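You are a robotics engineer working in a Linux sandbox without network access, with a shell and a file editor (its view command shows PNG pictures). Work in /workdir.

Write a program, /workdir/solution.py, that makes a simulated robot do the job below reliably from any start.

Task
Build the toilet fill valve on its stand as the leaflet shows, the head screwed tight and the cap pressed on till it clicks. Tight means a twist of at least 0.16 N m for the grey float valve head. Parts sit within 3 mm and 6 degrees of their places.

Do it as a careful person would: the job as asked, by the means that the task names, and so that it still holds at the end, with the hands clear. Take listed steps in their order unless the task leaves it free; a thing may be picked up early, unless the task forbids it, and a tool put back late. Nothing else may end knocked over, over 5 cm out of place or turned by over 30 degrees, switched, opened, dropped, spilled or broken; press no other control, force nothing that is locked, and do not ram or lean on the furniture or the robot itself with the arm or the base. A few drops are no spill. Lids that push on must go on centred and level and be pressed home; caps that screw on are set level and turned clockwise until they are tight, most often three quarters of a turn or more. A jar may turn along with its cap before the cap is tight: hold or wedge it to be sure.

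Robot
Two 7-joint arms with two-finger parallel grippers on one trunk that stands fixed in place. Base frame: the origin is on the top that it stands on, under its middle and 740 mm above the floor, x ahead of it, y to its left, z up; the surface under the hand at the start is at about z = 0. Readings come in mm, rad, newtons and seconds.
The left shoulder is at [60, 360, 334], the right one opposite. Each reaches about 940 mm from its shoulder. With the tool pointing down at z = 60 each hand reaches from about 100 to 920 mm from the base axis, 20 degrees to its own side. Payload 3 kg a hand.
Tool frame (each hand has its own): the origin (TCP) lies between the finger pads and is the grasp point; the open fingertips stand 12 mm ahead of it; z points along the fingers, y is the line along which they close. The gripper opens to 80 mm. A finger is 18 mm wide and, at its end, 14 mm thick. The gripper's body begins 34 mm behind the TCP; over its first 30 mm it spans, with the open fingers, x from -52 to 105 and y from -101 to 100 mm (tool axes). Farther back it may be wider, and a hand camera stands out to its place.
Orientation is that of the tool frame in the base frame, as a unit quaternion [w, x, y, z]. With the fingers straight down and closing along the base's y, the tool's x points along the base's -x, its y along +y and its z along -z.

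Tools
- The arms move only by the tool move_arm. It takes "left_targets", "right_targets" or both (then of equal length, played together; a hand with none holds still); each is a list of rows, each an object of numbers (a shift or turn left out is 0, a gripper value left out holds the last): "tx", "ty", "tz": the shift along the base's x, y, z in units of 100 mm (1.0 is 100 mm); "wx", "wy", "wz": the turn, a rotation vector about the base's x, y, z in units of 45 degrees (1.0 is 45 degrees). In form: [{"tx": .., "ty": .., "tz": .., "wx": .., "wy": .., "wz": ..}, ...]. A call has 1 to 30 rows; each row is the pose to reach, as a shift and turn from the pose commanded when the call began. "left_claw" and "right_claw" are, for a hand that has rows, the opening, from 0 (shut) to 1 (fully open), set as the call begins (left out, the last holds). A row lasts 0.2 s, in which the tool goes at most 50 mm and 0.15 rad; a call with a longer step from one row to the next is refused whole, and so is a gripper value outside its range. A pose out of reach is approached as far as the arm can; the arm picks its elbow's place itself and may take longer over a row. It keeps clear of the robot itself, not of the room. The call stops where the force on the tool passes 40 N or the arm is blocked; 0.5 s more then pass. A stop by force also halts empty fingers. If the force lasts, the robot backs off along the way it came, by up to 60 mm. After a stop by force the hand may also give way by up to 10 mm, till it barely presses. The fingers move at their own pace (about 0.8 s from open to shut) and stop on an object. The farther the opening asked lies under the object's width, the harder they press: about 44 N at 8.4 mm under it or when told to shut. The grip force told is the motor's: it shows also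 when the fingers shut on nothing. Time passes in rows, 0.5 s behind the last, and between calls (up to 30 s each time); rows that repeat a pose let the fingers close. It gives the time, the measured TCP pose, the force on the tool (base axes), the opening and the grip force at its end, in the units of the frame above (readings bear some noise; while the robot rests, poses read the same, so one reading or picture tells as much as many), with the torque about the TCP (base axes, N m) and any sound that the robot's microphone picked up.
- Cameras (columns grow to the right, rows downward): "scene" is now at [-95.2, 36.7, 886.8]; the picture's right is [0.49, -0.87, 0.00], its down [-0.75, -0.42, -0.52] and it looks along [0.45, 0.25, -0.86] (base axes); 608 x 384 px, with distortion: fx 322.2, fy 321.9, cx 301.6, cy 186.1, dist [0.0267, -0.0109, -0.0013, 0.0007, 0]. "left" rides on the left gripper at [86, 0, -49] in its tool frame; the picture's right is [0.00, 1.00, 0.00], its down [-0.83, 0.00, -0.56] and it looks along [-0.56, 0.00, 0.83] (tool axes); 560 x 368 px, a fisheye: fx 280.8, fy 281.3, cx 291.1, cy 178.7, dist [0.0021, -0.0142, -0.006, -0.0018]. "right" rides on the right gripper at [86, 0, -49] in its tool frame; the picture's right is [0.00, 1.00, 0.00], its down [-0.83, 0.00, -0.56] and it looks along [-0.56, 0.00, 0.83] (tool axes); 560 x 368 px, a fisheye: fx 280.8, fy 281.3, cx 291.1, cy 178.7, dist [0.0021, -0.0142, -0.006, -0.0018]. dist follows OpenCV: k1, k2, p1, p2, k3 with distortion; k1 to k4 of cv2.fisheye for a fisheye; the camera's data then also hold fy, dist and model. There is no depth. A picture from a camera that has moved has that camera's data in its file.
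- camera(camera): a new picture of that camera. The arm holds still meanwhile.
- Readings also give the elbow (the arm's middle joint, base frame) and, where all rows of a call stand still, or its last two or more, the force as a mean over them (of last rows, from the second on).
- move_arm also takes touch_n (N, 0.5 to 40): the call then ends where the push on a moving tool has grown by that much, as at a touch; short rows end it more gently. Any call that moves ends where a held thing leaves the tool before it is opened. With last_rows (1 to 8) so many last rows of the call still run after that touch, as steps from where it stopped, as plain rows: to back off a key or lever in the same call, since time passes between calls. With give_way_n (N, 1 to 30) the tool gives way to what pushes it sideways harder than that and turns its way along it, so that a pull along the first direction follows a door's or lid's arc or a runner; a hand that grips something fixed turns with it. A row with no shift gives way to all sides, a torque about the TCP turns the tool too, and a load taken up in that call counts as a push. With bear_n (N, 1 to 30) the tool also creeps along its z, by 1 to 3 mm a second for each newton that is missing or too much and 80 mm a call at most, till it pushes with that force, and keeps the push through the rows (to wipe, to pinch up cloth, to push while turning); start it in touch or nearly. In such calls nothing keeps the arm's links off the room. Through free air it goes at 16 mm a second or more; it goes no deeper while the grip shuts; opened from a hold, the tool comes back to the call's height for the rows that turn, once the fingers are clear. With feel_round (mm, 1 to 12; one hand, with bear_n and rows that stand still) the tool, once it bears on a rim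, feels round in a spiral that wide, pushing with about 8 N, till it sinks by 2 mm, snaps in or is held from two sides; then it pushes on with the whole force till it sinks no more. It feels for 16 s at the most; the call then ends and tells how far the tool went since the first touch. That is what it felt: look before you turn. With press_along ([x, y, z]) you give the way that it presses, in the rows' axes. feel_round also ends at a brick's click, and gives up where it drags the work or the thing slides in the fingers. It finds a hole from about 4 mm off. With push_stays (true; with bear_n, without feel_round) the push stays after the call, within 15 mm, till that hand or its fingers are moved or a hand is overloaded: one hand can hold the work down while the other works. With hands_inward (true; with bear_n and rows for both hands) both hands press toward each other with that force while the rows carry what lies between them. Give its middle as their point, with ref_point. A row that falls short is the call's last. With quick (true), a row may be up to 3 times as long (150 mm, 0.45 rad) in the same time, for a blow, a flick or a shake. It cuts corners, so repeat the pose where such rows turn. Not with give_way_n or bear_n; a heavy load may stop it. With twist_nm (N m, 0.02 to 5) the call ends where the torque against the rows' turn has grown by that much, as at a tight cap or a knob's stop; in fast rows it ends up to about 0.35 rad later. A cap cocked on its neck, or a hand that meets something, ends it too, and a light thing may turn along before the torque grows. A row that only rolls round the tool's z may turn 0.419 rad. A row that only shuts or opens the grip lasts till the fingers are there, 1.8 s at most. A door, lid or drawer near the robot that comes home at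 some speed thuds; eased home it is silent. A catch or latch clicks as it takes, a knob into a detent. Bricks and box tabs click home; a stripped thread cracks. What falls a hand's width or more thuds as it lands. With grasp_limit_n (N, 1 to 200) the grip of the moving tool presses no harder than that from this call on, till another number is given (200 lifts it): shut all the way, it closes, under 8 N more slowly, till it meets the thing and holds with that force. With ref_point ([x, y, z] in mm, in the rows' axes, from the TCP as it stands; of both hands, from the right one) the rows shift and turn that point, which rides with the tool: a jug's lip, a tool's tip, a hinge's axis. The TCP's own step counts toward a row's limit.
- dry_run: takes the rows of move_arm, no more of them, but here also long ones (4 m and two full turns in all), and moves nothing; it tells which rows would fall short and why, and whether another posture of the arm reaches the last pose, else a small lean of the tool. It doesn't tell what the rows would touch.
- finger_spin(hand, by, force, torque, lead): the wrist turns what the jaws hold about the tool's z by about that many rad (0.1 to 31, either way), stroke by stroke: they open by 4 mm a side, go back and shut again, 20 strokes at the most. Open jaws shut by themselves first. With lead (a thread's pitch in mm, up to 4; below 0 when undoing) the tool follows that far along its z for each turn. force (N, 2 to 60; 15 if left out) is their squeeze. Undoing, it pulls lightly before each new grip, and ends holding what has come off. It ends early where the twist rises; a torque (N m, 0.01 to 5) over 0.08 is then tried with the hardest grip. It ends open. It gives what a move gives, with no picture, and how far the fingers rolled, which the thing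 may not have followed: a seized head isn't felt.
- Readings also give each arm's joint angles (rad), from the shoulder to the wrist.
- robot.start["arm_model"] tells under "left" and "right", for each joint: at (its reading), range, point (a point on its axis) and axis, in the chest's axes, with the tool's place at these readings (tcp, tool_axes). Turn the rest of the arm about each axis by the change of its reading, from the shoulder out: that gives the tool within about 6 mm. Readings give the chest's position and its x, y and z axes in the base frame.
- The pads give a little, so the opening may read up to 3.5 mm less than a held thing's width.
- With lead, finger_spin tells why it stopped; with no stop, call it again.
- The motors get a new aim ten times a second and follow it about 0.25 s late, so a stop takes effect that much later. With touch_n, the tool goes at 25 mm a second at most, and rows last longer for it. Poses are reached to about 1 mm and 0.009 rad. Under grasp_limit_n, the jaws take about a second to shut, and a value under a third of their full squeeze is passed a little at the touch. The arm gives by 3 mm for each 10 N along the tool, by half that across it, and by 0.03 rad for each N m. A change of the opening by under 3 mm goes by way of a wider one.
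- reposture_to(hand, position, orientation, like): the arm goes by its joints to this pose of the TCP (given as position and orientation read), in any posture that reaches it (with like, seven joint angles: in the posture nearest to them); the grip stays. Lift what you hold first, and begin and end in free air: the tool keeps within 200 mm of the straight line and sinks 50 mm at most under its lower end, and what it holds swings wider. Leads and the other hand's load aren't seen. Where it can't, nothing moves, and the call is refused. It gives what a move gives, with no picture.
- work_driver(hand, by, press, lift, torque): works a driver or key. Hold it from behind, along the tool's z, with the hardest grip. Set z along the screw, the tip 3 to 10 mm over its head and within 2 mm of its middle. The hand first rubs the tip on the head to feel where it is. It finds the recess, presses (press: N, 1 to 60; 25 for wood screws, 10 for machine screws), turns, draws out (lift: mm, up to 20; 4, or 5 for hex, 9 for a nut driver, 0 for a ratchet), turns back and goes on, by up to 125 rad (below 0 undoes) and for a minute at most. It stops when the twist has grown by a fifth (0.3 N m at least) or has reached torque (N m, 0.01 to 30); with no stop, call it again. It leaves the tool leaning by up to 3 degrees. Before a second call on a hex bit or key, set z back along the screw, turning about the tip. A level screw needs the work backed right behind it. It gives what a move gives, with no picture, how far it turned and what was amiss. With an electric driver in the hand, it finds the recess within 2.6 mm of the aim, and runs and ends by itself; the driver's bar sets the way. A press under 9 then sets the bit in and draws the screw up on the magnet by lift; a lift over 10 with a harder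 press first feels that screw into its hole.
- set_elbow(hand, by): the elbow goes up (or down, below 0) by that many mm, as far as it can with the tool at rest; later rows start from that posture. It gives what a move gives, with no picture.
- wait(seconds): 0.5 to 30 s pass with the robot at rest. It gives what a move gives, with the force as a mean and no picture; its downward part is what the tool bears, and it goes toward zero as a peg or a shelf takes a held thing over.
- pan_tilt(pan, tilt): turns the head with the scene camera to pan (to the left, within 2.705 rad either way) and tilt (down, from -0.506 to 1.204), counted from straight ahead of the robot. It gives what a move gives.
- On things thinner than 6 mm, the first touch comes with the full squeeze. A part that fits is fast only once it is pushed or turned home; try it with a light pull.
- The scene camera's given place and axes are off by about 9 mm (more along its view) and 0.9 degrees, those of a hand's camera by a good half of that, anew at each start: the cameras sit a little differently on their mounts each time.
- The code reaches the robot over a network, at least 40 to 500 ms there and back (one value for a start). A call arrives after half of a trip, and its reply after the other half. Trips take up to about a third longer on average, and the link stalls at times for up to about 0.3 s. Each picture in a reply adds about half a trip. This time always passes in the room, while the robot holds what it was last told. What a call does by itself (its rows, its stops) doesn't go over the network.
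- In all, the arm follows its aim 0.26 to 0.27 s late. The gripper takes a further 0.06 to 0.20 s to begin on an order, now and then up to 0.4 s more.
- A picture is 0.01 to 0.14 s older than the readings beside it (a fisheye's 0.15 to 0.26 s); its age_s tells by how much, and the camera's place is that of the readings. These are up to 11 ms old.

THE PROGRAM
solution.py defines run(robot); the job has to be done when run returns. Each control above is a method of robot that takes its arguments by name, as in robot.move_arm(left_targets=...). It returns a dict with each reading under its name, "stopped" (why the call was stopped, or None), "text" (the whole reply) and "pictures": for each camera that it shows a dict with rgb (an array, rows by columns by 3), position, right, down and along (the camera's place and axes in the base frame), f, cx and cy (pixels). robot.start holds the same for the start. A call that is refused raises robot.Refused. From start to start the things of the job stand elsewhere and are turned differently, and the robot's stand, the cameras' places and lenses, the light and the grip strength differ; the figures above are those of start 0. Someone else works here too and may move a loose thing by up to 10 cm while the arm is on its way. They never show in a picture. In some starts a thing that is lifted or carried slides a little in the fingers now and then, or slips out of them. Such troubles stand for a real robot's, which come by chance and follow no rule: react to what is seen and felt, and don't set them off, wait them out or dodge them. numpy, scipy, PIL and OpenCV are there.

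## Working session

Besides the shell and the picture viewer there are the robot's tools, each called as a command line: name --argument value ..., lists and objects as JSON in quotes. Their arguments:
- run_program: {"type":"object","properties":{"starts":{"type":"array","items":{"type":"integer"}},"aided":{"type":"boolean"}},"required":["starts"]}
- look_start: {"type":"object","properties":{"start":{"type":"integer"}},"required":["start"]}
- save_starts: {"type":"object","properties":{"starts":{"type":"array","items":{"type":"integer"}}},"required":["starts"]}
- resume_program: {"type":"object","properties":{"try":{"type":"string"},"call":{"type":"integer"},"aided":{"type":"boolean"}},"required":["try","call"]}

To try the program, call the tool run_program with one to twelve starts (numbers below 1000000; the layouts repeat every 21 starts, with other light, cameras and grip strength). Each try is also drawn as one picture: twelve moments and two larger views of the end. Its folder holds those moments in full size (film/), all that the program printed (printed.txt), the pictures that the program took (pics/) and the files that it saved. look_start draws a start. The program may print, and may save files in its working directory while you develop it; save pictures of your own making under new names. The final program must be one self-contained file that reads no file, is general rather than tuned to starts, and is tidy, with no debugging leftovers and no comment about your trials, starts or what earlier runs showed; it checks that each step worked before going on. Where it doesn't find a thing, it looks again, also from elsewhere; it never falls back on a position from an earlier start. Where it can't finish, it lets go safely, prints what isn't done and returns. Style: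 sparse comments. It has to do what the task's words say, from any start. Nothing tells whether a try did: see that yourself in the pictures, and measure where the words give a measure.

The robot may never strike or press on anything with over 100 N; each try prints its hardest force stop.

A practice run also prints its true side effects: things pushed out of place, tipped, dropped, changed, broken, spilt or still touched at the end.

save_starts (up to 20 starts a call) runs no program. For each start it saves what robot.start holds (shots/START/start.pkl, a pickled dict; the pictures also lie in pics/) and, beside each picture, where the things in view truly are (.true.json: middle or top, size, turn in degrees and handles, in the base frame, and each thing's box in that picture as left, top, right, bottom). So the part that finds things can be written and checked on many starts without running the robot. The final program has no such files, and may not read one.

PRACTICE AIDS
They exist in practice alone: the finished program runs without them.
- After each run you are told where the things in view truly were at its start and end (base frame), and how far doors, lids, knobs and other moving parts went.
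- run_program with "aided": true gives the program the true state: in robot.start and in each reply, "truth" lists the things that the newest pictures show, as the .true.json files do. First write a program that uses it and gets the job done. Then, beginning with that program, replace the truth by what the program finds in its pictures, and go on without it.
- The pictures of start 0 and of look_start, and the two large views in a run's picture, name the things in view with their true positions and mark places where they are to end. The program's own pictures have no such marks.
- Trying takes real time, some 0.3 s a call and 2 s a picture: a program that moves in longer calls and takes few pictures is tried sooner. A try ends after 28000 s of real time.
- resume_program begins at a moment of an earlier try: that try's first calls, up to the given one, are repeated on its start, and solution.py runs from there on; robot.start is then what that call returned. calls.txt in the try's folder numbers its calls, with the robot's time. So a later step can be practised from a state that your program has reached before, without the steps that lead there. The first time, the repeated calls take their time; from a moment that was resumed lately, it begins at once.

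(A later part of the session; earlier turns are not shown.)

```bash
cd /workdir && cat dev/dbg.py dev/t_put.py dev/lib.py dev/mk.py dev/x_run.py dev/ed.py dev/sumrun.py; ls runs | tail -30; head -c 3000 runs/031_start24/log.txt
```

```text
import pickle, time
np.set_printoptions(suppress=True, precision=2, linewidth=200)
_state = {'n': 0, 't': 0, 'truth': None}
def log(*a):
    print(f"[{_state['t']:.0f}s p{_state['n']}]", *[round(float(x), 2) if isinstance(x, (float, np.floating)) else (' / '.join(l for l in x.split('\n') if not l.startswith(('left_', 'right_', 'time', 'chest', 'head'))) if isinstance(x, str) else x) for x in a])
_note = Hand.note
def _note2(self, reply):
    _state['t'] = reply['time']; self.text = reply['text']; self.force = np.array(reply[self.side + '_wrist_force']); _note(self, reply)
    for l in reply['text'].split('\n'):
        if 'heard' in l: log('SOUND', l)
Hand.note = _note2
def _look(self):
    r = self.robot.camera(camera=self.side); picture = r['pictures'][self.side]
    _state['n'] += 1; _state['truth'] = r.get('truth')
    view = View(picture, self.tcp, self.axes, self.gap, self.mount, self.white); self.white = view.white
    pickle.dump({'pic': picture, 'p': self.tcp, 'R': self.axes, 'gap': self.gap, 'mount': self.mount, 'white': self.white, 'truth': r.get('truth')}, open(f"p{_state['n']}.pkl", 'wb'))
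    return view
Hand.look = _look

def truth_of(part):
    t = _state['truth'] or []
    if isinstance(t, dict): t = t.get('things', [])
    return [(x['centre'], x['tilt']) for x in t if part.name in x['name'] and (part is not FLOAT or 'black' in x['name'])]
_elbow = Hand.raise_elbow
def _elbow2(self):
    _elbow(self); pass
Hand.raise_elbow = _elbow2

def true_hold(hand, hold):
    t = truth_of(hold.part)
    if not t: return ''
    foot, axes = hold.place(hand)
    return np.round(np.array(t[0][0]) - (foot + axes[:, 2] * hold.part.height / 2), 1), t[0][1]

_trace = []
_command = Hand.command
def _command2(self, rows, gap=None, **options):
    rec = {'side': self.side, 'q0': self.joints, 'tcp': self.tcp, 'R': self.axes, 'rows': rows, 'opt': options, 't': _state['t']}
    try: return _command(self, rows, gap, **options)
    finally:
        rec.update(q1=self.joints, tcp1=self.tcp, R1=self.axes, stopped=self.stopped, text=self.text)
        with open('trace.pkl', 'ab') as f: pickle.dump(rec, f)
Hand.command = _command2
from lib import *
import time
np.set_printoptions(suppress=True,precision=1,linewidth=200)
def log(*a): pass
import lib; lib.log=log
S=load('../shots/0/start.pkl')
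class Fake:
    start=S
    class Refused(Exception): pass
    def dry_run(s,**k): return {'text':''}
def pv(f):
    d=load(f); v=View(d['pic'],d['p'],d['R'],d['gap'],d['mount'],d['white']); v.d=d; return v
def job_for(run,n,pic=6):
    job=Job(Fake()); B=job.bench; B.stand=np.array([288,180,0.])
    for k in range(1,pic+1):
        if k in(1,pic): B.survey(pv(f'../runs/{run}/p{k}.pkl'),PARTS)
    B.mounted=list(PARTS[:n])
    for p in PARTS[:n+1]: B.loose.pop(p,None)
    h=job.left; goal=np.array([370,350,250,0,0.])
    for pose in h.arc(h.pose,goal): h.joints=h.arm.solve(h.joints,pose)
    h.pose=goal; h.tcp=goal[:3]; h.axes=tool_axes(0,0)
    return job
if __name__=='__main__':
  for run,n in (('029_start0',1),('029_start0',4)):
    job=job_for(run,n); B=job.bench; h=job.left
    print(run,{p.name:B.loose[p].spot for p in B.loose})
    for pitch in(-55,33):
        print('pitch',pitch,'  swings -180..150; h hand a arm c cramp r reach . ok')
        for ang in range(-80,61,15):
            row=[]
            for reach in(190,230,270,310,350):
                spot=h.base+heading(ang)*reach; s=''
                for swing in range(-180,180,30):
                    pose=np.r_[spot[:2],25,h.wrist_yaw(spot,ang+swing),pitch]; de=job.way_in(h,pose)
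                    s+='r' if not h.might_reach(pose) else 'c' if h.cramp(de)>20 else 'h' if B.room(de,hand_points(60))<5 else 'a' if B.arm_room(h,h.arc(de[0])+de)<8 else '.'
                row.append(s)
            print('%4d'%ang,*row)
import glob, sys, pickle
src = ''.join(open(f).read() for f in sorted(glob.glob('/workdir/src/*.py')))
exec(compile(src, 'src', 'exec'))
def load(f): return pickle.load(open(f, 'rb'))
def mount0(d):
    A = np.array([d['pic'][k] for k in ('right', 'down', 'along')]).T
    return np.r_[(d['pic']['position'] - d['p']) @ A, 0, 0, 0]
def view(f, mount=None, white=None, gap=80):
    d = load(f); v = View(d['pic'], d['p'], d['R'], d.get('gap', gap), mount0(d) if mount is None else mount, white); v.d = d
    return v
def draw(v, groups, origin, axes, size=300, half=None, tag=''):
    uv = np.vstack([v.project(origin + g[0] @ axes.T) for g in groups]); o = np.concatenate([g[2] for g in groups])
    c = (uv.min(0) + uv.max(0)) / 2; half = half or np.ptp(uv, axis=0).max() * 0.62; s = size / 2 / half
    M = np.array([[-s, 0, size / 2 + s * c[0]], [0, -s, size / 2 + s * c[1]]])
    im = cv2.warpAffine(v.rgb[..., ::-1], M, (size, size), flags=cv2.INTER_CUBIC)
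    im = np.uint8(np.clip(255 * (np.clip(im, 0, 255) / max(60, np.percentile(im, 95))) ** 0.8, 0, 255))
    ok = v.read(v.clear, uv[None])[0] > 0.5
    for p, oo, k in zip(uv @ M[:, :2].T + M[:, 2], o, ok):
        if k: cv2.circle(im, tuple(np.int32(p * 16)), 10, (255, 0, 255) if oo else (255, 255, 0), -1, cv2.LINE_AA, 4)
    cv2.putText(im, tag, (2, 12), 0, 0.42, (0, 255, 255), 1)
    return im
def sheet(ims, cols, out='/workdir/pics/m.png'):
    ims = ims + [np.zeros_like(ims[0])] * (-len(ims) % cols)
    cv2.imwrite(out, np.vstack([np.hstack(ims[i:i + cols]) for i in range(0, len(ims), cols)]))
import sys,glob
src=''.join(open(f).read() for f in sorted(glob.glob('/workdir/src/*.py')))
for f in sys.argv[1:]: src+='\n'+open(f).read()
open('/workdir/solution.py','w').write(src)
import sys, io, contextlib, traceback
def run(robot):
    with open('log.txt', 'w', buffering=1) as f, contextlib.redirect_stdout(f):
        try: Job(robot).build()
        except Exception: print('CRASH', traceback.format_exc())
    print(' '.join(l.strip().replace('Trouble: the ', '')[:44] for l in open('log.txt') if not l.startswith('['))[-60:])
H='/workdir/src/30_hand.py'; B='/workdir/src/40_bench.py'; J='/workdir/src/50_job.py'; V='/workdir/src/20_vision.py'; S='/workdir/src/10_shapes.py'
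def sub(f,a,b,n=1):
    s=open(f).read(); assert s.count(a)>=1,(f,a); assert n!=1 or s.count(a)==1,(f,a,s.count(a)); open(f,'w').write(s.replace(a,b))
import sys,glob,re,numpy as np
for d in sorted(glob.glob(f'/workdir/runs/{sys.argv[1]}_start*'),key=lambda d:int(d.split('start')[1])):
    L=open(d+'/log.txt').read().split('\n')
    ev=[]
    for l in L:
        if l.startswith('Trouble'): ev.append('!'+l[13:50])
        elif 'SLID' in l: ev.append('slid'+re.sub(r'\s+',' ',l.split('SLID')[1]))
        elif 'examine' in l: ev.append('ex')
        elif 'SPOIL' in l: ev.append('#'+l.split('] ')[1][8:])
        elif ' near ' in l and ev and ev[-1]=='ex': ev[-1]='ex%s/%s'%(l.split('] ')[2].split()[1],l.split()[-1].strip(')]'))
        elif 'put down' in l: ev.append('put')
        elif 'plan right' in l: ev.append('R')
        elif 'reposture' in l: ev.append('REPOSTURE')
        elif 'pressed' in l: ev.append('pressed')
        elif l and not l.startswith('['): ev.append(l[:60])
    n=sum('touched' in l for l in L)
    print(d.split('/')[-1],[l for l in L if l.startswith('[')][-1].split()[0][1:],f'pecks{n}',' | '.join(ev)[:1100])
027_start10
027_start13
027_start16
027_start19
028_start0
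028_start10
028_start13
029_start0
029_start1
029_start10
029_start13
029_start16
030_start0
030_start10
030_start13
030_start16
030_start2
030_start4
031_start21
031_start22
031_start23
031_start24
031_start25
031_start26
031_start27
031_start28
031_start29
031_start31
031_start32
031_start33
[30s p5] calibrate left [-4.09  1.86  8.35 -0.21  0.63  0.17] [287.94 179.86  -0.09] 0.78
[34s p6] survey ('ring', [219.0, 321.0], 0, 0.58) ('loat', [382.0, 217.0], 0, 0.68) ('ragm', [158.0, 271.0], 0, 0.78) (' cap', [360.0, 433.0], 0, 0.66) ('head', [401.0, 330.0], 0, 0.4)
[40s p6] over left [212.19 322.76  17.95 -13.79 -32.  ] 1.12 59.46
[40s p6] plan left [218.99 321.09  17.95 -13.79 -32.  ] 49
[43s p7] near [219.16 321.69] 0 0 0.02 0.0 [([319.0, 326.0, 7.0], 0)]
Trouble: the lock ring is no longer where it was seen.
[43s p7] recover [243.1 314.   56. ] [ 380. -250.  380.]
[64s p8] survey ('ring', [318.0, 325.0], 0, 0.67) ('loat', [382.0, 216.0], 0, 0.64) ('ragm', [158.0, 271.0], 0, 0.78) (' cap', [360.0, 432.0], 0, 0.57) ('head', [401.0, 329.0], 0, 0.43)
[73s p8] over left [ 311.48  326.06   35.   -142.71   12.  ] 0 77.71
[73s p8] plan left [ 318.42  325.12   35.   -142.71   12.  ] 80
[87s p9] over left [311.48 326.06  35.    37.29 -16.  ] 0 76.84
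[87s p9] plan left [318.42 325.12  35.    37.29 -16.  ] 80
[93s p10] examine 2 (0, 0.66) (90, 0.19)
[93s p10] near [318.62 325.51] 0 0 0.66 0.93 [([319.0, 326.0, 7.0], 0)]
[98s p10] over left [311.69 326.44  16.14  -7.62  -8.  ] 5.03 65.01
[98s p10] plan left [318.62 325.51  16.14  -7.62  -8.  ] 49
[100s p11] near [318.99 325.69] 0 0 0.58 0.91 [([319.0, 326.0, 7.0], 0)]
[110s p11] grip 33.0 [0.3 0.2 0.5] [-0.89  0.61 -0.24] 0
[110s p12] in hand [ 0.62 -0.56  0.24] 0.73 33.0 (array([-0. , -0.1, -0. ]), 0)
[118s p12] over left [287.05 180.24  97.   -23.33  -8.03] 0 50.98
[119s p13] in hand [ 0.32 -0.25  0.07] 0.81 33.0 (array([0.1, 0.5, 0.2]), 1)
[128s p13] touched [  0.17  -0.33 112.5 ] [-0.4 -0.4  0.4] False
[130s p13] set on [ 0.27  0.07 81.2 ] [ 0.3 -0.1 -1.2]
[144s p15] inspect lock ring [-0.17  0.16 -0.6   0.55  0.31] 0.73 0.8 [([288.0, 180.0, 47.0], 0)]
[151s p16] survey ('loat', [382.0, 217.0], 0, 0.65) ('ragm', [158.0, 271.0], 0, 0.77) (' cap', [360.0, 433.0], 0, 0.64) ('head', [401.0, 330.0], 0, 0.41)
[157s p16] over left [375.97 219.59  34.   -23.97   0.  ] 0 42.21
[157s p16] plan left [382.37 216.75  34.   -23.97   0.  ] 69
[160s p17] near [382.59 217.08] 0 0 0.68 0.94 [([383.0, 217.0, 22.0], 0)]
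[169s p17] grip 53.5 [0.1 0.1 0.6] [0.01 0.42 0.1 ] 0
[169s p18] in hand [ 0.3  -0.27  0.1 ] 0.76 53.5 (array([ 0.3, -0.4, -0.1]), 0)
[176s p18] over left [287.79 179.93  97.   -23.33  -0.34] 11.38 52.0
[177s p19] in hand [ 0.27 -0.23  0.19] 0.66 53.5 (array([-0.2, -0.4,  0.4]), 0)
[186s p19] touched [ -0.42   0.84 113.3 ] [ 0.1 -0.2 -1.3] False
[189s p19] set on [-0.2  -0.21 63.  ] [-0.2  0.5  0.2]
[204s p21] inspect float [ 0.89  0.66 -0.3  -0.09 -0.13] 0.55 0.58 [([289.0, 181.0, 76.0], 0)]
[211s p22] survey ('ragm', [158.0, 271.0], 0, 0.8) (' cap', [360.0, 433.0], 0, 0.67) ('head', [401.0, 329.0], 0, 0.41)
[216s p22] over left [394.17 330.1   26.    -5.13   0.  ] 0 68.5
[216s p22] plan left [401.14 329.48  26.    -5.13   0.  ] 59
[219s p23] near [400.43 330.25] 0 0 0.56 0.72 [([401.0, 330.0, 19
```

```bash
cd /workdir && tail -c +3000 runs/031_start24/log.txt | head -50 | cut -c1-200; ls runs/*start3 runs/*start24 -d; grep -h "plan right" runs/*_start3/log.txt runs/*_start24/log.txt
```

```text
9.0], 0)]
[228s p23] grip 42.4 [0.1 0.5 1.1] [-0.73 -0.45  0.1 ] 0
[228s p24] in hand [-0.3  -0.17  0.51] 0.45 42.4 (array([0.6, 0.3, 0.2]), 0)
[237s p24] over left [287.3  180.14 137.1  -23.33   0.23] 13.49 92.1
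[239s p25] in hand [-0.85  0.21  0.71] 0.43 42.4 (array([ 0.3, -0.5,  0.3]), 0)
[248s p25] touched [ -0.48   0.14 122.6 ] [-0.2  1.6  1.8] True
[250s p25] felt [ -0.84   0.28 117.2 ] [ 1.6 -1.3 -0.2]
[250s p25] set on [ -0.84   0.28 117.2 ] [ 1.6 -1.3 -0.2]
[265s p27] inspect valve head [ 0.3   0.2   6.08  0.21 -0.24] 0.57 0.69 [([288.0, 180.0, 136.0], 0)]
[280s p27] stroke [ 288.1   179.9   139.   -118.41   -0.16] [ 0.7 -3.2  3. ] [0.03 0.01 0.04] 43.0
[297s p27] stroke [ 288.4   180.4   138.1  -118.56   -0.29] [-1.8  3.4  1.2] [-0.14 -0.06 -0.03] 42.7
[316s p27] stroke [ 288.    180.7   138.6  -118.41    0.22] [1.6 3.5 4.3] [0.03 0.03 0.01] 42.8
[336s p27] stroke [ 288.1   180.    138.   -118.41   -0.06] [-2.6  1.3  5. ] [ 0.03 -0.24 -0.01] 42.5
[356s p27] stroke [ 287.7   179.4   138.6  -118.51    0.2 ] [-4.7 -0.5  4.9] [-0.01 -0.03  0.  ] 42.7
[376s p27] stroke [ 287.8   179.8   137.2  -118.51    0.45] [ 1.2 -4.   2.7] [ 0.02  0.05 -0.03] 43.1
[396s p27] twist [288.   180.   138.5  -58.57  -0.1 ] [ 0.4 -0.6  0. ] -0.02
[402s p27] twist [288.1  180.   138.4  -65.35  -0.1 ] [ 0.5  0.4 -0.4] 0.16
[408s p27] twist [288.1  180.   138.4  -69.32  -0.09] [-0.6  0.  -0.4] 0.24
[413s p27] twist [288.1  180.   138.4  -72.18  -0.09] [ 0.  -0.1 -0.4] 0.23
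[419s p27] twist [288.1  180.   138.4  -75.05  -0.09] [-1.   0.1  0.1] 0.27
[424s p27] twist [288.1  180.   138.4  -77.41  -0.18] [-1.1 -0.9 -0.7] 0.83
[424s p27] stroke [288.1  180.   138.4  -77.41  -0.18] [-1.1 -0.9 -0.7] [0.04 0.07 0.8 ] 42.9
[438s p29] inspect valve head [ 0.33  0.42 -0.46  0.32 -0.3 ] 0.57 0.67 [([288.0, 180.0, 130.0], 0)]
[442s p30] survey ('ragm', [159.0, 271.0], 0, 0.8) (' cap', [360.0, 433.0], 0, 0.64)
[473s p34] calibrate right [-3.96  2.14  9.91 -0.07 -0.54 -0.35] [287.85 179.79   0.1 ] 0.74
Trouble: the diaphragm is out of reach.
[567s p34] recover [344.7 639.6 380.6] [ 379.2 -249.4  380. ]
[583s p35] survey ('ragm', [158.0, 271.0], 0, 0.8) (' cap', [360.0, 432.0], 0, 0.66)
Trouble: the diaphragm is out of reach.
[687s p35] recover [345.4 640.  378.5] [ 380.9 -249.9  380.2]
[703s p36] survey ('ragm', [158.0, 271.0], 0, 0.81) (' cap', [360.0, 433.0], 0, 0.69)
Trouble: the diaphragm is out of reach.
[806s p36] recover [346.5 641.5 380.3] [ 379.8 -250.4  379.1]
[823s p37] survey ('ragm', [159.0, 270.0], 0, 0.83) (' cap', [361.0, 432.0], 0, 0.83)
Trouble: the diaphragm is out of reach.
[898s p37] recover [346.1 639.5 380.7] [ 379.7 -250.3  380. ]
[916s p38] survey ('ragm', [158.0, 270.0], 0, 0.86) (' cap', [360.0, 432.0], 0, 0.83)
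Trouble: the diaphragm is out of reach.
[986s p38] recover [345.  640.8 381.3] [ 380.3 -249.7  380.2]
[1004s p39] survey ('ragm', [159.0, 270.0], 0, 0.82) (' cap', [361.0, 432.0], 0, 0.8)
Trouble: the diaphragm is out of reach.
[1071s p39] recover [345.2 639.5 381.1] [ 380.1 -250.   380.1]
[1086s p40] survey (' cap', [360.0, 433.0], 0, 0.78)
[1091s p41] survey ('ragm', [163.0, 273.0], 180, 0.85) (' cap', [360.0, 432.0], 0, 0.71)
[1097s p41] over left [157.98 277.55  85.   -25.12 -32.  ] 48.86 27.58
Trouble: the diaphragm is out of reach.
[1355s p41] recover [345.6 639.3 380.3] [ 380.3 -249.7  380.3]
[1371s p42] survey (' cap', [360.0, 433.0], 0, 0.78)
[1376s p43] survey ('ragm', [163.0, 273.0], 180, 0.87) (' cap', [360.0, 432.0], 0, 0.66)
[1382s p43] over left [158.05 277.4   85.   -25.15 -32.  ] 48.71 27.45
runs/012_start3
runs/016_start3
runs/018_start3
runs/019_start3
runs/020_start3
runs/021_start3
runs/022_start3
runs/031_start24
[342s p37] plan right [158.11 271.56  22.47 126.17  33.  ] [ 0.   22.47 33.  ] 16
[358s p40] plan right [156.27  86.58  24.01  77.84  31.31] [-5.74 24.01 31.31] 16
[368s p41] plan right [159.23  86.72  24.01 107.84  31.31] [-5.74 24.01 31.31] 16
[327s p30] plan right [158.   270.59  22.47 126.17  33.  ] 11 16 8
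[344s p33] plan right [157.18  92.64  22.6  122.84  32.57] 11 16 5
```

```bash
cd /workdir && cat src/10_shapes.py src/20_vision.py
```

```text
"""Builds the toilet fill valve: lock ring, float, head, diaphragm and cap, in that order.

Lengths are in mm. A hand's pose is (x, y, z, yaw, pitch), its angles in degrees: at 0, 0 the
fingers point down and the camera looks ahead; a positive pitch lowers the camera.
"""
from contextlib import suppress

import cv2
import numpy as np
from scipy.optimize import least_squares
from scipy.spatial.transform import Rotation

UP = np.array([0.0, 0.0, 1.0])
FLAT = np.array([1.0, 1.0, 0.0])


class Trouble(Exception):
    """A step did not go as it should."""


class Slipped(Trouble):
    """The part is no longer in the fingers."""


def unit(v):
    return v / (np.linalg.norm(v, axis=-1, keepdims=True) + 1e-12)


def ramp(v, low, high):
    return np.clip((v - low) / (high - low), 0, 1)


def wrap(angle):
    return (angle + 180) % 360 - 180


def bearing(v):
    return np.degrees(np.arctan2(v[1], v[0]))


def heading(angle):
    return np.array([np.cos(np.radians(angle)), np.sin(np.radians(angle)), 0.0])


def turn(vector):
    return cv2.Rodrigues(np.asarray(vector, float))[0]


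def frame(yaw, pitch):
    """Axes of a thing that is turned about the vertical and then tipped about its own y."""
    return turn(UP * np.radians(yaw)) @ turn([0, np.radians(pitch), 0])


def tool_axes(yaw, pitch):
    return frame(yaw, 180 - pitch)


def tilt_of(axes):
    return np.degrees(np.arccos(np.clip(axes[2, 2], -1, 1)))


def box_corners(low, high):
    return np.array(np.meshgrid(*zip(low, high))).reshape(3, -1).T


class Lathed:
    """A round thing, given by its profile of (radius, height) points."""

    def __init__(self, profile):
        self.profile = np.array(profile, float)
        self.radius, self.height = self.profile.max(0)
        self.r0, self.z0 = self.profile[:-1].T
        dr, dz = np.diff(self.profile, axis=0).T
        self.dz = np.where(dz == 0, 1e-3, dz)
        self.slope = dr / self.dz

    def depth(self, eye, points):
        """Distance from the eye to the thing along the rays through the points."""
        d = unit(points - eye)
        r = self.r0 + self.slope * (eye[2] - self.z0)
        k = self.slope * d[:, 2:]
        a = (d[:, :2] ** 2).sum(1)[:, None] - k * k
        b = (d[:, :2] @ eye[:2])[:, None] - r * k
        square = b * b - a * (eye[:2] @ eye[:2] - r * r)
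        root = np.sqrt(np.abs(square))
        t = np.stack([-b - root, -b + root]) / (a + 1e-15)
        along = (eye[2] + t * d[:, 2:] - self.z0) / self.dz
        return np.where((square > 0) & (along >= 0) & (along <= 1) & (t > 0), t, np.inf).min((0, 2))

    def edges(self, eye):
        """Visible edge points, their outward normals, and which of them lie on the outline."""
        start, reach = np.arctan2(eye[1], eye[0]), np.hypot(*eye[:2]) + 1e-6
        points, tangents = [], []
        for r, z in self.profile[self.profile[:, 0] > 0]:
            a = start + np.linspace(0, 2 * np.pi, int(12 + 2 * r), endpoint=False)
            points.append(np.c_[r * np.cos(a), r * np.sin(a), z + 0 * a])
            tangents.append(np.c_[-np.sin(a), np.cos(a), 0 * a])
        for r, z, dz, k in zip(self.r0, self.z0, self.dz, self.slope):
            cosine = (r + k * (eye[2] - z)) / reach
            if abs(cosine) < 1 and abs(dz) > 3:
                s = np.linspace(0, dz, int(abs(dz) / 2.5) + 2)[1:-1, None]
                for a in start + np.arccos(cosine) * np.array([1, -1]):
                    out = np.array([np.cos(a), np.sin(a), 0])
                    points.append(out * r + UP * z + s * (out * k + UP))
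                    tangents.append(out * k + UP + 0 * s)
        points, tangents = np.vstack(points), np.vstack(tangents)
        normals = unit(np.cross(tangents, points - eye))
        one, other = (self.depth(eye, points + s * normals) for s in (0.25, -0.25))
        normals[other > one] *= -1
        far = np.maximum(one, other)
        seen = far > np.linalg.norm(points - eye, axis=1) - 0.7
        return points[seen], normals[seen], np.isinf(far[seen])


class Part(Lathed):
    def __init__(self, name, colour, profile, width, tips, waist, rim, seat, rests):
        super().__init__(profile)
        self.name, self.colour = name, colour
        self.outline = "grey" if colour == "black" else colour  # gloss makes black look grey
        self.width = width  # where it is gripped when upright
        self.tips = tips    # height of the fingertips over its foot when it is gripped upright
        self.waist = waist  # height of the TCP over its foot when it is gripped otherwise
        self.rim = rim      # height of the edge that its foot has to pass on the way to its seat
        self.seat = seat    # height of its foot in the finished valve
        self.rests = rests  # tilts at which it can lie on the bench

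    def lying(self, x, y, yaw, tilt):
        """Foot and axes of the part at rest on the bench with its middle over x, y."""
        axes = frame(yaw, tilt)
        r, z = self.profile.T
        lowest = (z * axes[2, 2] - r * abs(axes[2, 0])).min()
        return np.array([x, y, -lowest]) - axes[:, 2] * FLAT * self.height / 2, axes


RING = Part("lock ring", "yellow",
            [(11.5, 0), (16.4, 0), (16.4, 14), (11.5, 14), (10.3, 12.7), (10.3, 1.3), (11.5, 0)],
            width=33, tips=3, waist=7, rim=125, seat=40, rests=(0, 90))
FLOAT = Part("float", "black",
             [(11.6, 0), (22.6, 0), (26.5, 4.4), (26.6, 30), (26.7, 33.5), (23.8, 42), (11.2, 44.2), (11.6, 0)],
             width=53, tips=22, waist=24, rim=125, seat=54, rests=(0, 90, 180))
HEAD = Part("valve head", "grey",
            [(0, 17.5), (10.3, 17.5), (10.3, 0), (14, 0), (14, 15), (21.4, 15), (21.4, 30), (18, 30),
             (18, 37.5), (15, 37.5), (15, 32.5), (2.7, 32.5), (0, 32.5)],
            width=43, tips=14, waist=22, rim=125, seat=111, rests=(0, 67, 90, 180))
DIAPHRAGM = Part("diaphragm", "red",
                 [(0, 0), (13.7, 0), (14.4, 0.7), (14.4, 4.2), (5.7, 4.5), (5.7, 18), (5, 19), (0, 19)],
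                 width=11, tips=7.5, waist=2, rim=148.5, seat=143.5, rests=(0, 122, 180))
CAP = Part("top cap", "teal",
           [(0, 24), (18.5, 24), (18.5, 0), (21.4, 0), (21.4, 25), (19, 27.3), (0, 27.3)],
           width=43, tips=7, waist=14, rim=148.5, seat=141, rests=(0, 90, 180))
PARTS = (RING, FLOAT, HEAD, DIAPHRAGM, CAP)

STEM = Lathed([(20, 9), (20, 14), (13.5, 14), (13.5, 40), (9.9, 40), (9.9, 123.1), (8.5, 125), (5.8, 125),
               (5.8, 60), (0, 60)])
BASE_PLATE = (42.1, 62.2, 1.9, 2.9)  # half sizes, heights of the near and far edges
WHITE_PLATE = (37.9, 43.9, 7.2, 7.4)


# ---------------------------------------------------------------- seeing

BENCH_TINT = np.array([-0.155, -0.125])  # log(red / green), log(blue / green) against grey
CELL = 2.5
GROUND = np.moveaxis(np.mgrid[-60:700:CELL, -160:840:CELL, 0:1][..., 0], 0, 2)


def finger_boxes(gap):
    """Corners of the blocks that make up the two fingers, in the tool frame."""
    blocks = (((-9, 0, -5), (9, 14, 12)), ((-10, 9, -16), (10, 22, -5)), ((-11, 12, -34), (11, 28, -16)))
    return [(box_corners(*b) + [0, gap / 2, 0]) * [1, side, 1] for b in blocks for side in (1, -1)]


class Lens:
    """A hand camera's geometry for one picture. The mount is its offset from the TCP and its skew."""

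    def __init__(self, picture, tcp, mount):
        u, _, v = np.linalg.svd(np.array([picture["right"], picture["down"], picture["along"]]).T)
        self.told, self.tcp = u @ v, tcp
        self.focal = np.array([picture["f"], picture["fy"]])
        self.centre = np.array([picture["cx"], picture["cy"]])
        self.bend = np.append(np.array(picture["dist"])[::-1], 1)
        self.remount(mount)

    def remount(self, mount):
        self.eye = self.tcp + self.told @ mount[:3]
        self.axes = self.told @ turn(np.radians(mount[3:]))

    def project(self, points):
        q = (points - self.eye) @ self.axes
        r = np.hypot(q[..., 0], q[..., 1]) + 1e-9
        angle = np.minimum(np.arctan2(r, q[..., 2]), 1.4)
        scale = angle * np.polyval(self.bend, angle ** 2) / r
        return q[..., :2] * scale[..., None] * self.focal + self.centre


class View(Lens):
    """A hand camera's picture, with maps that tell how well each pixel fits each colour."""

    def __init__(self, picture, tcp, tool, gap, mount, white=None):
        super().__init__(picture, tcp, mount)
        self.tool = tool
        self.rgb = picture["rgb"].astype(np.float32)
        self.clear = self._unblocked(gap)
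        logs = np.log(cv2.GaussianBlur(self.rgb, (0, 0), 0.8) + 6)
        tint = logs[..., ::2] - logs[..., 1:2]
        if white is None:
            green = (self.clear > 0) & (tint.max(2) < 0) & (tint.sum(2) < -0.15)
            white = np.median(tint[green], axis=0) - BENCH_TINT if green.any() else np.zeros(2)
        self.white = white
        self.maps = self._colours(*np.moveaxis(tint - white, 2, 0), logs.mean(2))

    def _unblocked(self, gap):
        rows, columns = np.indices(self.rgb.shape[:2])
        clear = np.uint8(np.hypot(columns - self.centre[0], rows - self.centre[1]) < 0.98 * self.focal[0])
        body = np.array([(x, y, z) for y in np.linspace(-102, 102, 9) for x, z in ((-19, -33), (19, -33), (19, -90))])
        for corners in finger_boxes(gap) + [body[i:i + 6] for i in range(0, 24, 3)]:
            pixels = self.project(self.tcp + corners @ self.tool.T)
            cv2.fillConvexPoly(clear, cv2.convexHull(np.int32(pixels.round())), 0)
        return np.float32(cv2.erode(clear, np.ones((5, 5)), borderValue=0))

    def _colours(self, a, b, light):
        maps = {"yellow": ramp(-b, 0.15, 0.35) * ramp(a, -0.09, 0.0) * ramp(-b - a, 0.05, 0.2),
                "red": ramp(a + b, 0.15, 0.35) * ramp(a, 0.2, 0.4),
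                "teal": ramp(b - a, 0.15, 0.3) * ramp(-a, 0.15, 0.3) * ramp(-a - 2 * b, 0, 0.15),
                "blue": ramp(b, 0.05, 0.17) * ramp(a + 2 * b, 0, 0.15)}
        plain = np.clip(1 - sum(maps.values()), 0, 1)
        maps["bench"] = plain * ramp(-a, 0.03, 0.07) * ramp(-a - b, 0.06, 0.14)
        light = light - np.average(light, weights=maps["bench"] * self.clear + 1e-4)
        lit = maps["bench"] * ramp(light, -0.95, -0.7)
        weight = np.float32(lit * self.clear + 1e-4)
        light = light - cv2.GaussianBlur(weight * light, (0, 0), 25) / cv2.GaussianBlur(weight, (0, 0), 25)
        neutral = (plain - lit) * ramp(np.abs(a), 0.26, 0.18)
        maps["black"] = neutral * ramp(light, -0.1, -0.4)
        maps["grey"] = neutral * ramp(light, 0.75, 0.5)
        maps["white"] = neutral * ramp(light, 0.1, 0.4)
        return {name: np.float32(m) for name, m in maps.items()}

    @staticmethod
    def read(image, pixels, how=cv2.INTER_LINEAR):
        pixels = np.float32(pixels)
        return cv2.remap(image, pixels[..., 0], pixels[..., 1], how)

    def from_above(self, image, height):
        """The image laid out over the bench, as if all in it were at that height."""
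        return self.read(image * self.clear, self.project(GROUND + UP * height))

    def fill(self, part, foot, axes):
        """How much more of the part's colour lies just within its outline than just outside."""
        points, normals, outline = part.edges((self.eye - foot) @ axes)
        outline &= np.hypot(*points.T[:2]) > 12
        step = normals[outline] * np.clip(np.linalg.norm(self.eye - foot) / 100, 1.5, 3)
        pixels = self.project(foot + (points[outline] + np.array([-step, step])) @ axes.T)
        inner, outer = self.read(self.maps[part.outline], pixels)
        clear = self.read(self.clear, pixels).min(0)
        return max((inner - outer) @ clear / max(clear.sum(), 0.3 * len(clear)), 0)

    def find_edges(self, points, normals, outline, colour, reach):
        """For each model edge point: the picture's edge beside it, its normal and its strength."""
        at = self.project(points)
        along = self.project(points + 0.1 * np.cross(unit(points - self.eye), normals)) - at
        across = unit(along[:, ::-1] * [1, -1])
        across *= np.sign((across * (self.project(points + 0.1 * normals) - at)).sum(1))[:, None]
        steps = np.arange(-reach - 2, reach + 2.01, 0.25)
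        lines = at[:, None] + across[:, None] * steps[:, None]
        rgb = self.read(self.rgb, lines, cv2.INTER_CUBIC)
        inside = self.read(self.maps[colour], lines)
        sharp = np.linalg.norm(rgb[:, 10:-6] - rgb[:, 6:-10], axis=2) / (rgb.mean((1, 2))[:, None] + 20)
        fall = np.clip(inside[:, :-16] - inside[:, 16:], 0, 1)
        score = sharp * np.where(outline[:, None], 0.15 + fall, 0.3)
        if reach > 3:
            score = np.minimum(score, 0.1) + 0.3 * fall * outline[:, None]
        steps = steps[8:-8]
        score = score * np.exp(-0.5 * (steps / reach) ** 2)
        i, k = np.arange(len(at)), np.clip(score.argmax(1), 1, len(steps) - 2)
        for _ in range(4):
            k = np.clip(k + (sharp[i, k + 1] > sharp[i, k]) - 1 * (sharp[i, k - 1] > sharp[i, k]), 1, len(steps) - 2)
        left, peak, right = sharp[i, k - 1], sharp[i, k], sharp[i, k + 1]
        offset = steps[k] + 0.125 * np.clip((left - right) / (left - 2 * peak + right - 1e-9), -1, 1)
        strength = ramp(peak, 0.02, 0.12) * (peak >= np.maximum(left, right))
        return at + across * offset[:, None], across, strength * np.where(outline, 0.4 + 0.6 * fall[i, k], 0.4)


def align(start, spread, views, place, edges, reaches):
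    """Fits parameters so that the model's edges fall on those in the views.

    place(x) gives the model's origin and axes; edges(eye) lists its edges by colour.
    Returns the parameters and the share of the edges that the pictures bear out.
    """
    start = np.array(start, float)
    x = start.copy()
    for reach in reaches:
        origin, axes = place(x)
        matches = []
        for view in views:
            for colour, (points, normals, outline) in edges((view.eye - origin) @ axes):
                keep = view.read(view.clear, view.project(origin + points @ axes.T)[None])[0] > 0.5
                if keep.sum() > 3:
                    found = view.find_edges(origin + points[keep] @ axes.T, normals[keep] @ axes.T,
                                            outline[keep], colour, reach)
                    matches.append((view, points[keep], *found, np.where(outline[keep], 1, 0.4)))
        if not matches:
            return x, 0.0

        def misses(y):
            o, a = place(y)
            return np.concatenate([((v.project(o + p @ a.T) - at) * n).sum(1) for v, p, at, n, *_ in matches])

        strength = np.concatenate([m[4] for m in matches])
        soft = max(reach / 4, 0.5)

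        def costs(y):
            m = misses(y) / soft
            return np.append(np.sign(m) * np.sqrt(strength * np.log1p(m * m)), (y - start) / spread)

        x = least_squares(costs, x, x_scale=spread, max_nfev=8, ftol=1e-4).x
    return x, (strength * np.exp(-misses(x) ** 2)).sum() / sum(m[5].sum() for m in matches)


def stand_edges(eye, mounted):
    """Edges of the stand's two plates and stem that the eye sees past the mounted parts."""
    groups = []
    for colour, (*half, foot, top) in (("blue", BASE_PLATE), ("white", WHITE_PLATE)):
        points, normals = [], []
        for i, side in ((0, 1), (0, -1), (1, 1), (1, -1)):
            out, run = np.eye(3)[i] * side, np.eye(3)[1 - i]
            line = out * half[i] + np.linspace(-0.9, 0.9, 24)[:, None] * run * half[1 - i]
            points.append(line + UP * (foot if eye @ out > half[i] else top))
            n = unit(np.cross(run, points[-1] - eye))
            normals.append(n * np.sign(n @ out)[:, None])
        points = np.vstack(points)
        groups.append((colour, (points, np.vstack(normals), np.isinf(STEM.depth(eye, points)))))
    groups = [(c, (p[seen], n[seen], seen[seen])) for c, (p, n, seen) in groups]
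    points, normals, outline = STEM.edges(eye)
    upper = (points[:, 2] > 50) & (outline | (np.hypot(*points.T[:2]) < 6))
    groups.append(("grey", (points[upper], normals[upper], outline[upper])))
    for part in mounted:
        foot = UP * part.seat
        groups = [(c, tuple(v[np.isinf(part.depth(eye - foot, e[0] - foot))] for v in e)) for c, e in groups]
    if HEAD in mounted:
        points, normals, outline = HEAD.edges(eye - UP * HEAD.seat)
        top = (points[:, 2] > 29) & (mounted[-1] is HEAD or np.hypot(*points.T[:2]) > 14.5)
        groups.append(("grey", (points[top] + UP * HEAD.seat, normals[top], outline[top])))
    return [g for g in groups if len(g[1][0])]


def calibrate(views, mount, stand, mounted):
    """Fits the camera's mount and the stand's (x, y, yaw) together. Returns them and the fit."""
    def place(x):
        for view in views:
            view.remount(x[:6])
        return np.append(x[6:8], 0), frame(x[8], 0)

    x, fit = align(np.r_[mount, stand], np.array([5, 5, 5, 0.6, 0.6, 0.6, 10, 10, 5]), views, place,
                   lambda eye: stand_edges(eye, mounted), (16, 12, 8, 5, 3, 2, 2))
    place(x)
    return x[:6], x[6:], fit


def window_mean(image, window):
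    return cv2.filter2D(image, -1, np.float32(window / window.sum()), borderType=cv2.BORDER_CONSTANT)


def find_stand(view):
    """The stand's rough (x, y, yaw), or None."""
    blue, white, bench = (view.from_above(view.maps[c], 5) for c in ("blue", "white", "bench"))
    offsets = np.moveaxis(np.mgrid[-95:96:CELL, -95:96:CELL], 0, 2)
    best = (0.35, None)
    for yaw in range(-90, 90, 6):
        u, v = np.moveaxis(np.abs(offsets @ frame(yaw, 0)[:2, :2]), 2, 0)
        beyond = np.maximum(u - BASE_PLATE[0], v - BASE_PLATE[1])
        score = (window_mean(blue, (beyond < -2) & (v > WHITE_PLATE[1] + 2))
                 * window_mean(white, (u < WHITE_PLATE[0]) & (v < WHITE_PLATE[1]) & (np.hypot(u, v) > 24))
                 * window_mean(bench, (beyond > 3) & (beyond < 12))).clip(0) ** 0.5
        if score.max() > best[0]:
            best = score.max(), np.append(GROUND.reshape(-1, 3)[score.argmax(), :2], yaw)
    return best[1]


def likely_spots(view, part, taken, plate, occupied):
    """Places where a patch of the part's colour and size lies on the bench, each with a score."""
    maps = view.maps
    colour = maps["grey"] * (1 - 0.6 * maps["black"]) if part is HEAD else maps[part.colour]
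    height = 0.6 * part.height * (part is not DIAPHRAGM)
    colour, bench = view.from_above(colour, height), np.maximum(view.from_above(maps["bench"], height), plate)
    distance = np.hypot(*np.mgrid[-50:51:CELL, -50:51:CELL]) - part.radius
    around = (distance > 6) & (distance < 16)
    score = ((window_mean(colour, distance < 0) - window_mean(colour, around))
             * ramp(window_mean(bench, around), 0.15, 0.55))
    score[(view.from_above(taken, height) > 0.5) | occupied] = 0
    spots = []
    while score.max() > 0.2 and len(spots) < 3:
        spots.append((GROUND.reshape(-1, 3)[score.argmax(), :2], score.max()))
        score[np.linalg.norm(GROUND[..., :2] - spots[-1][0], axis=2) < 30] = 0
    return spots


def silhouette(view, shapes):
    """Marks the pixels that these (shape, foot, axes) cover."""
    mask = np.zeros(view.clear.shape, np.float32)
    around = np.array([heading(a) for a in range(0, 360, 20)])
    for shape, foot, axes in shapes:
        rings = shape.profile[:, None, :1] * around + shape.profile[:, None, 1:] * UP
        for pair in zip(rings, rings[1:]):
            pixels = view.project(foot + np.vstack(pair) @ axes.T)
            cv2.fillConvexPoly(mask, cv2.convexHull(np.int32(pixels.round())), 1)
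    return mask


def fit_part(part, views, start, spread, place, slack, screens=()):
    """Fits a part that is within about slack mm of the start. Screens are (shape, foot) that may hide it.

    Returns the parameters and a score.
    """
    foot, axes = place(start)

    def edges(eye):
        points, normals, outline = part.edges(eye)
        seen = np.ones(len(points), bool)
        for shape, origin in screens:
            shift = foot - origin
            seen &= (shape.depth(shift + axes @ eye, shift + points @ axes.T)
                     > np.linalg.norm(points - eye, axis=1) - 1)
        return [(part.outline, (points[seen], normals[seen], outline[seen]))] if seen.any() else []

    pixels = slack * views[0].focal[0] / np.linalg.norm(views[0].eye - foot)
    return align(start, np.array(spread), views, place, edges, np.maximum(pixels * np.array([1, 0.6, 0.3, 0.1]), 2))
```

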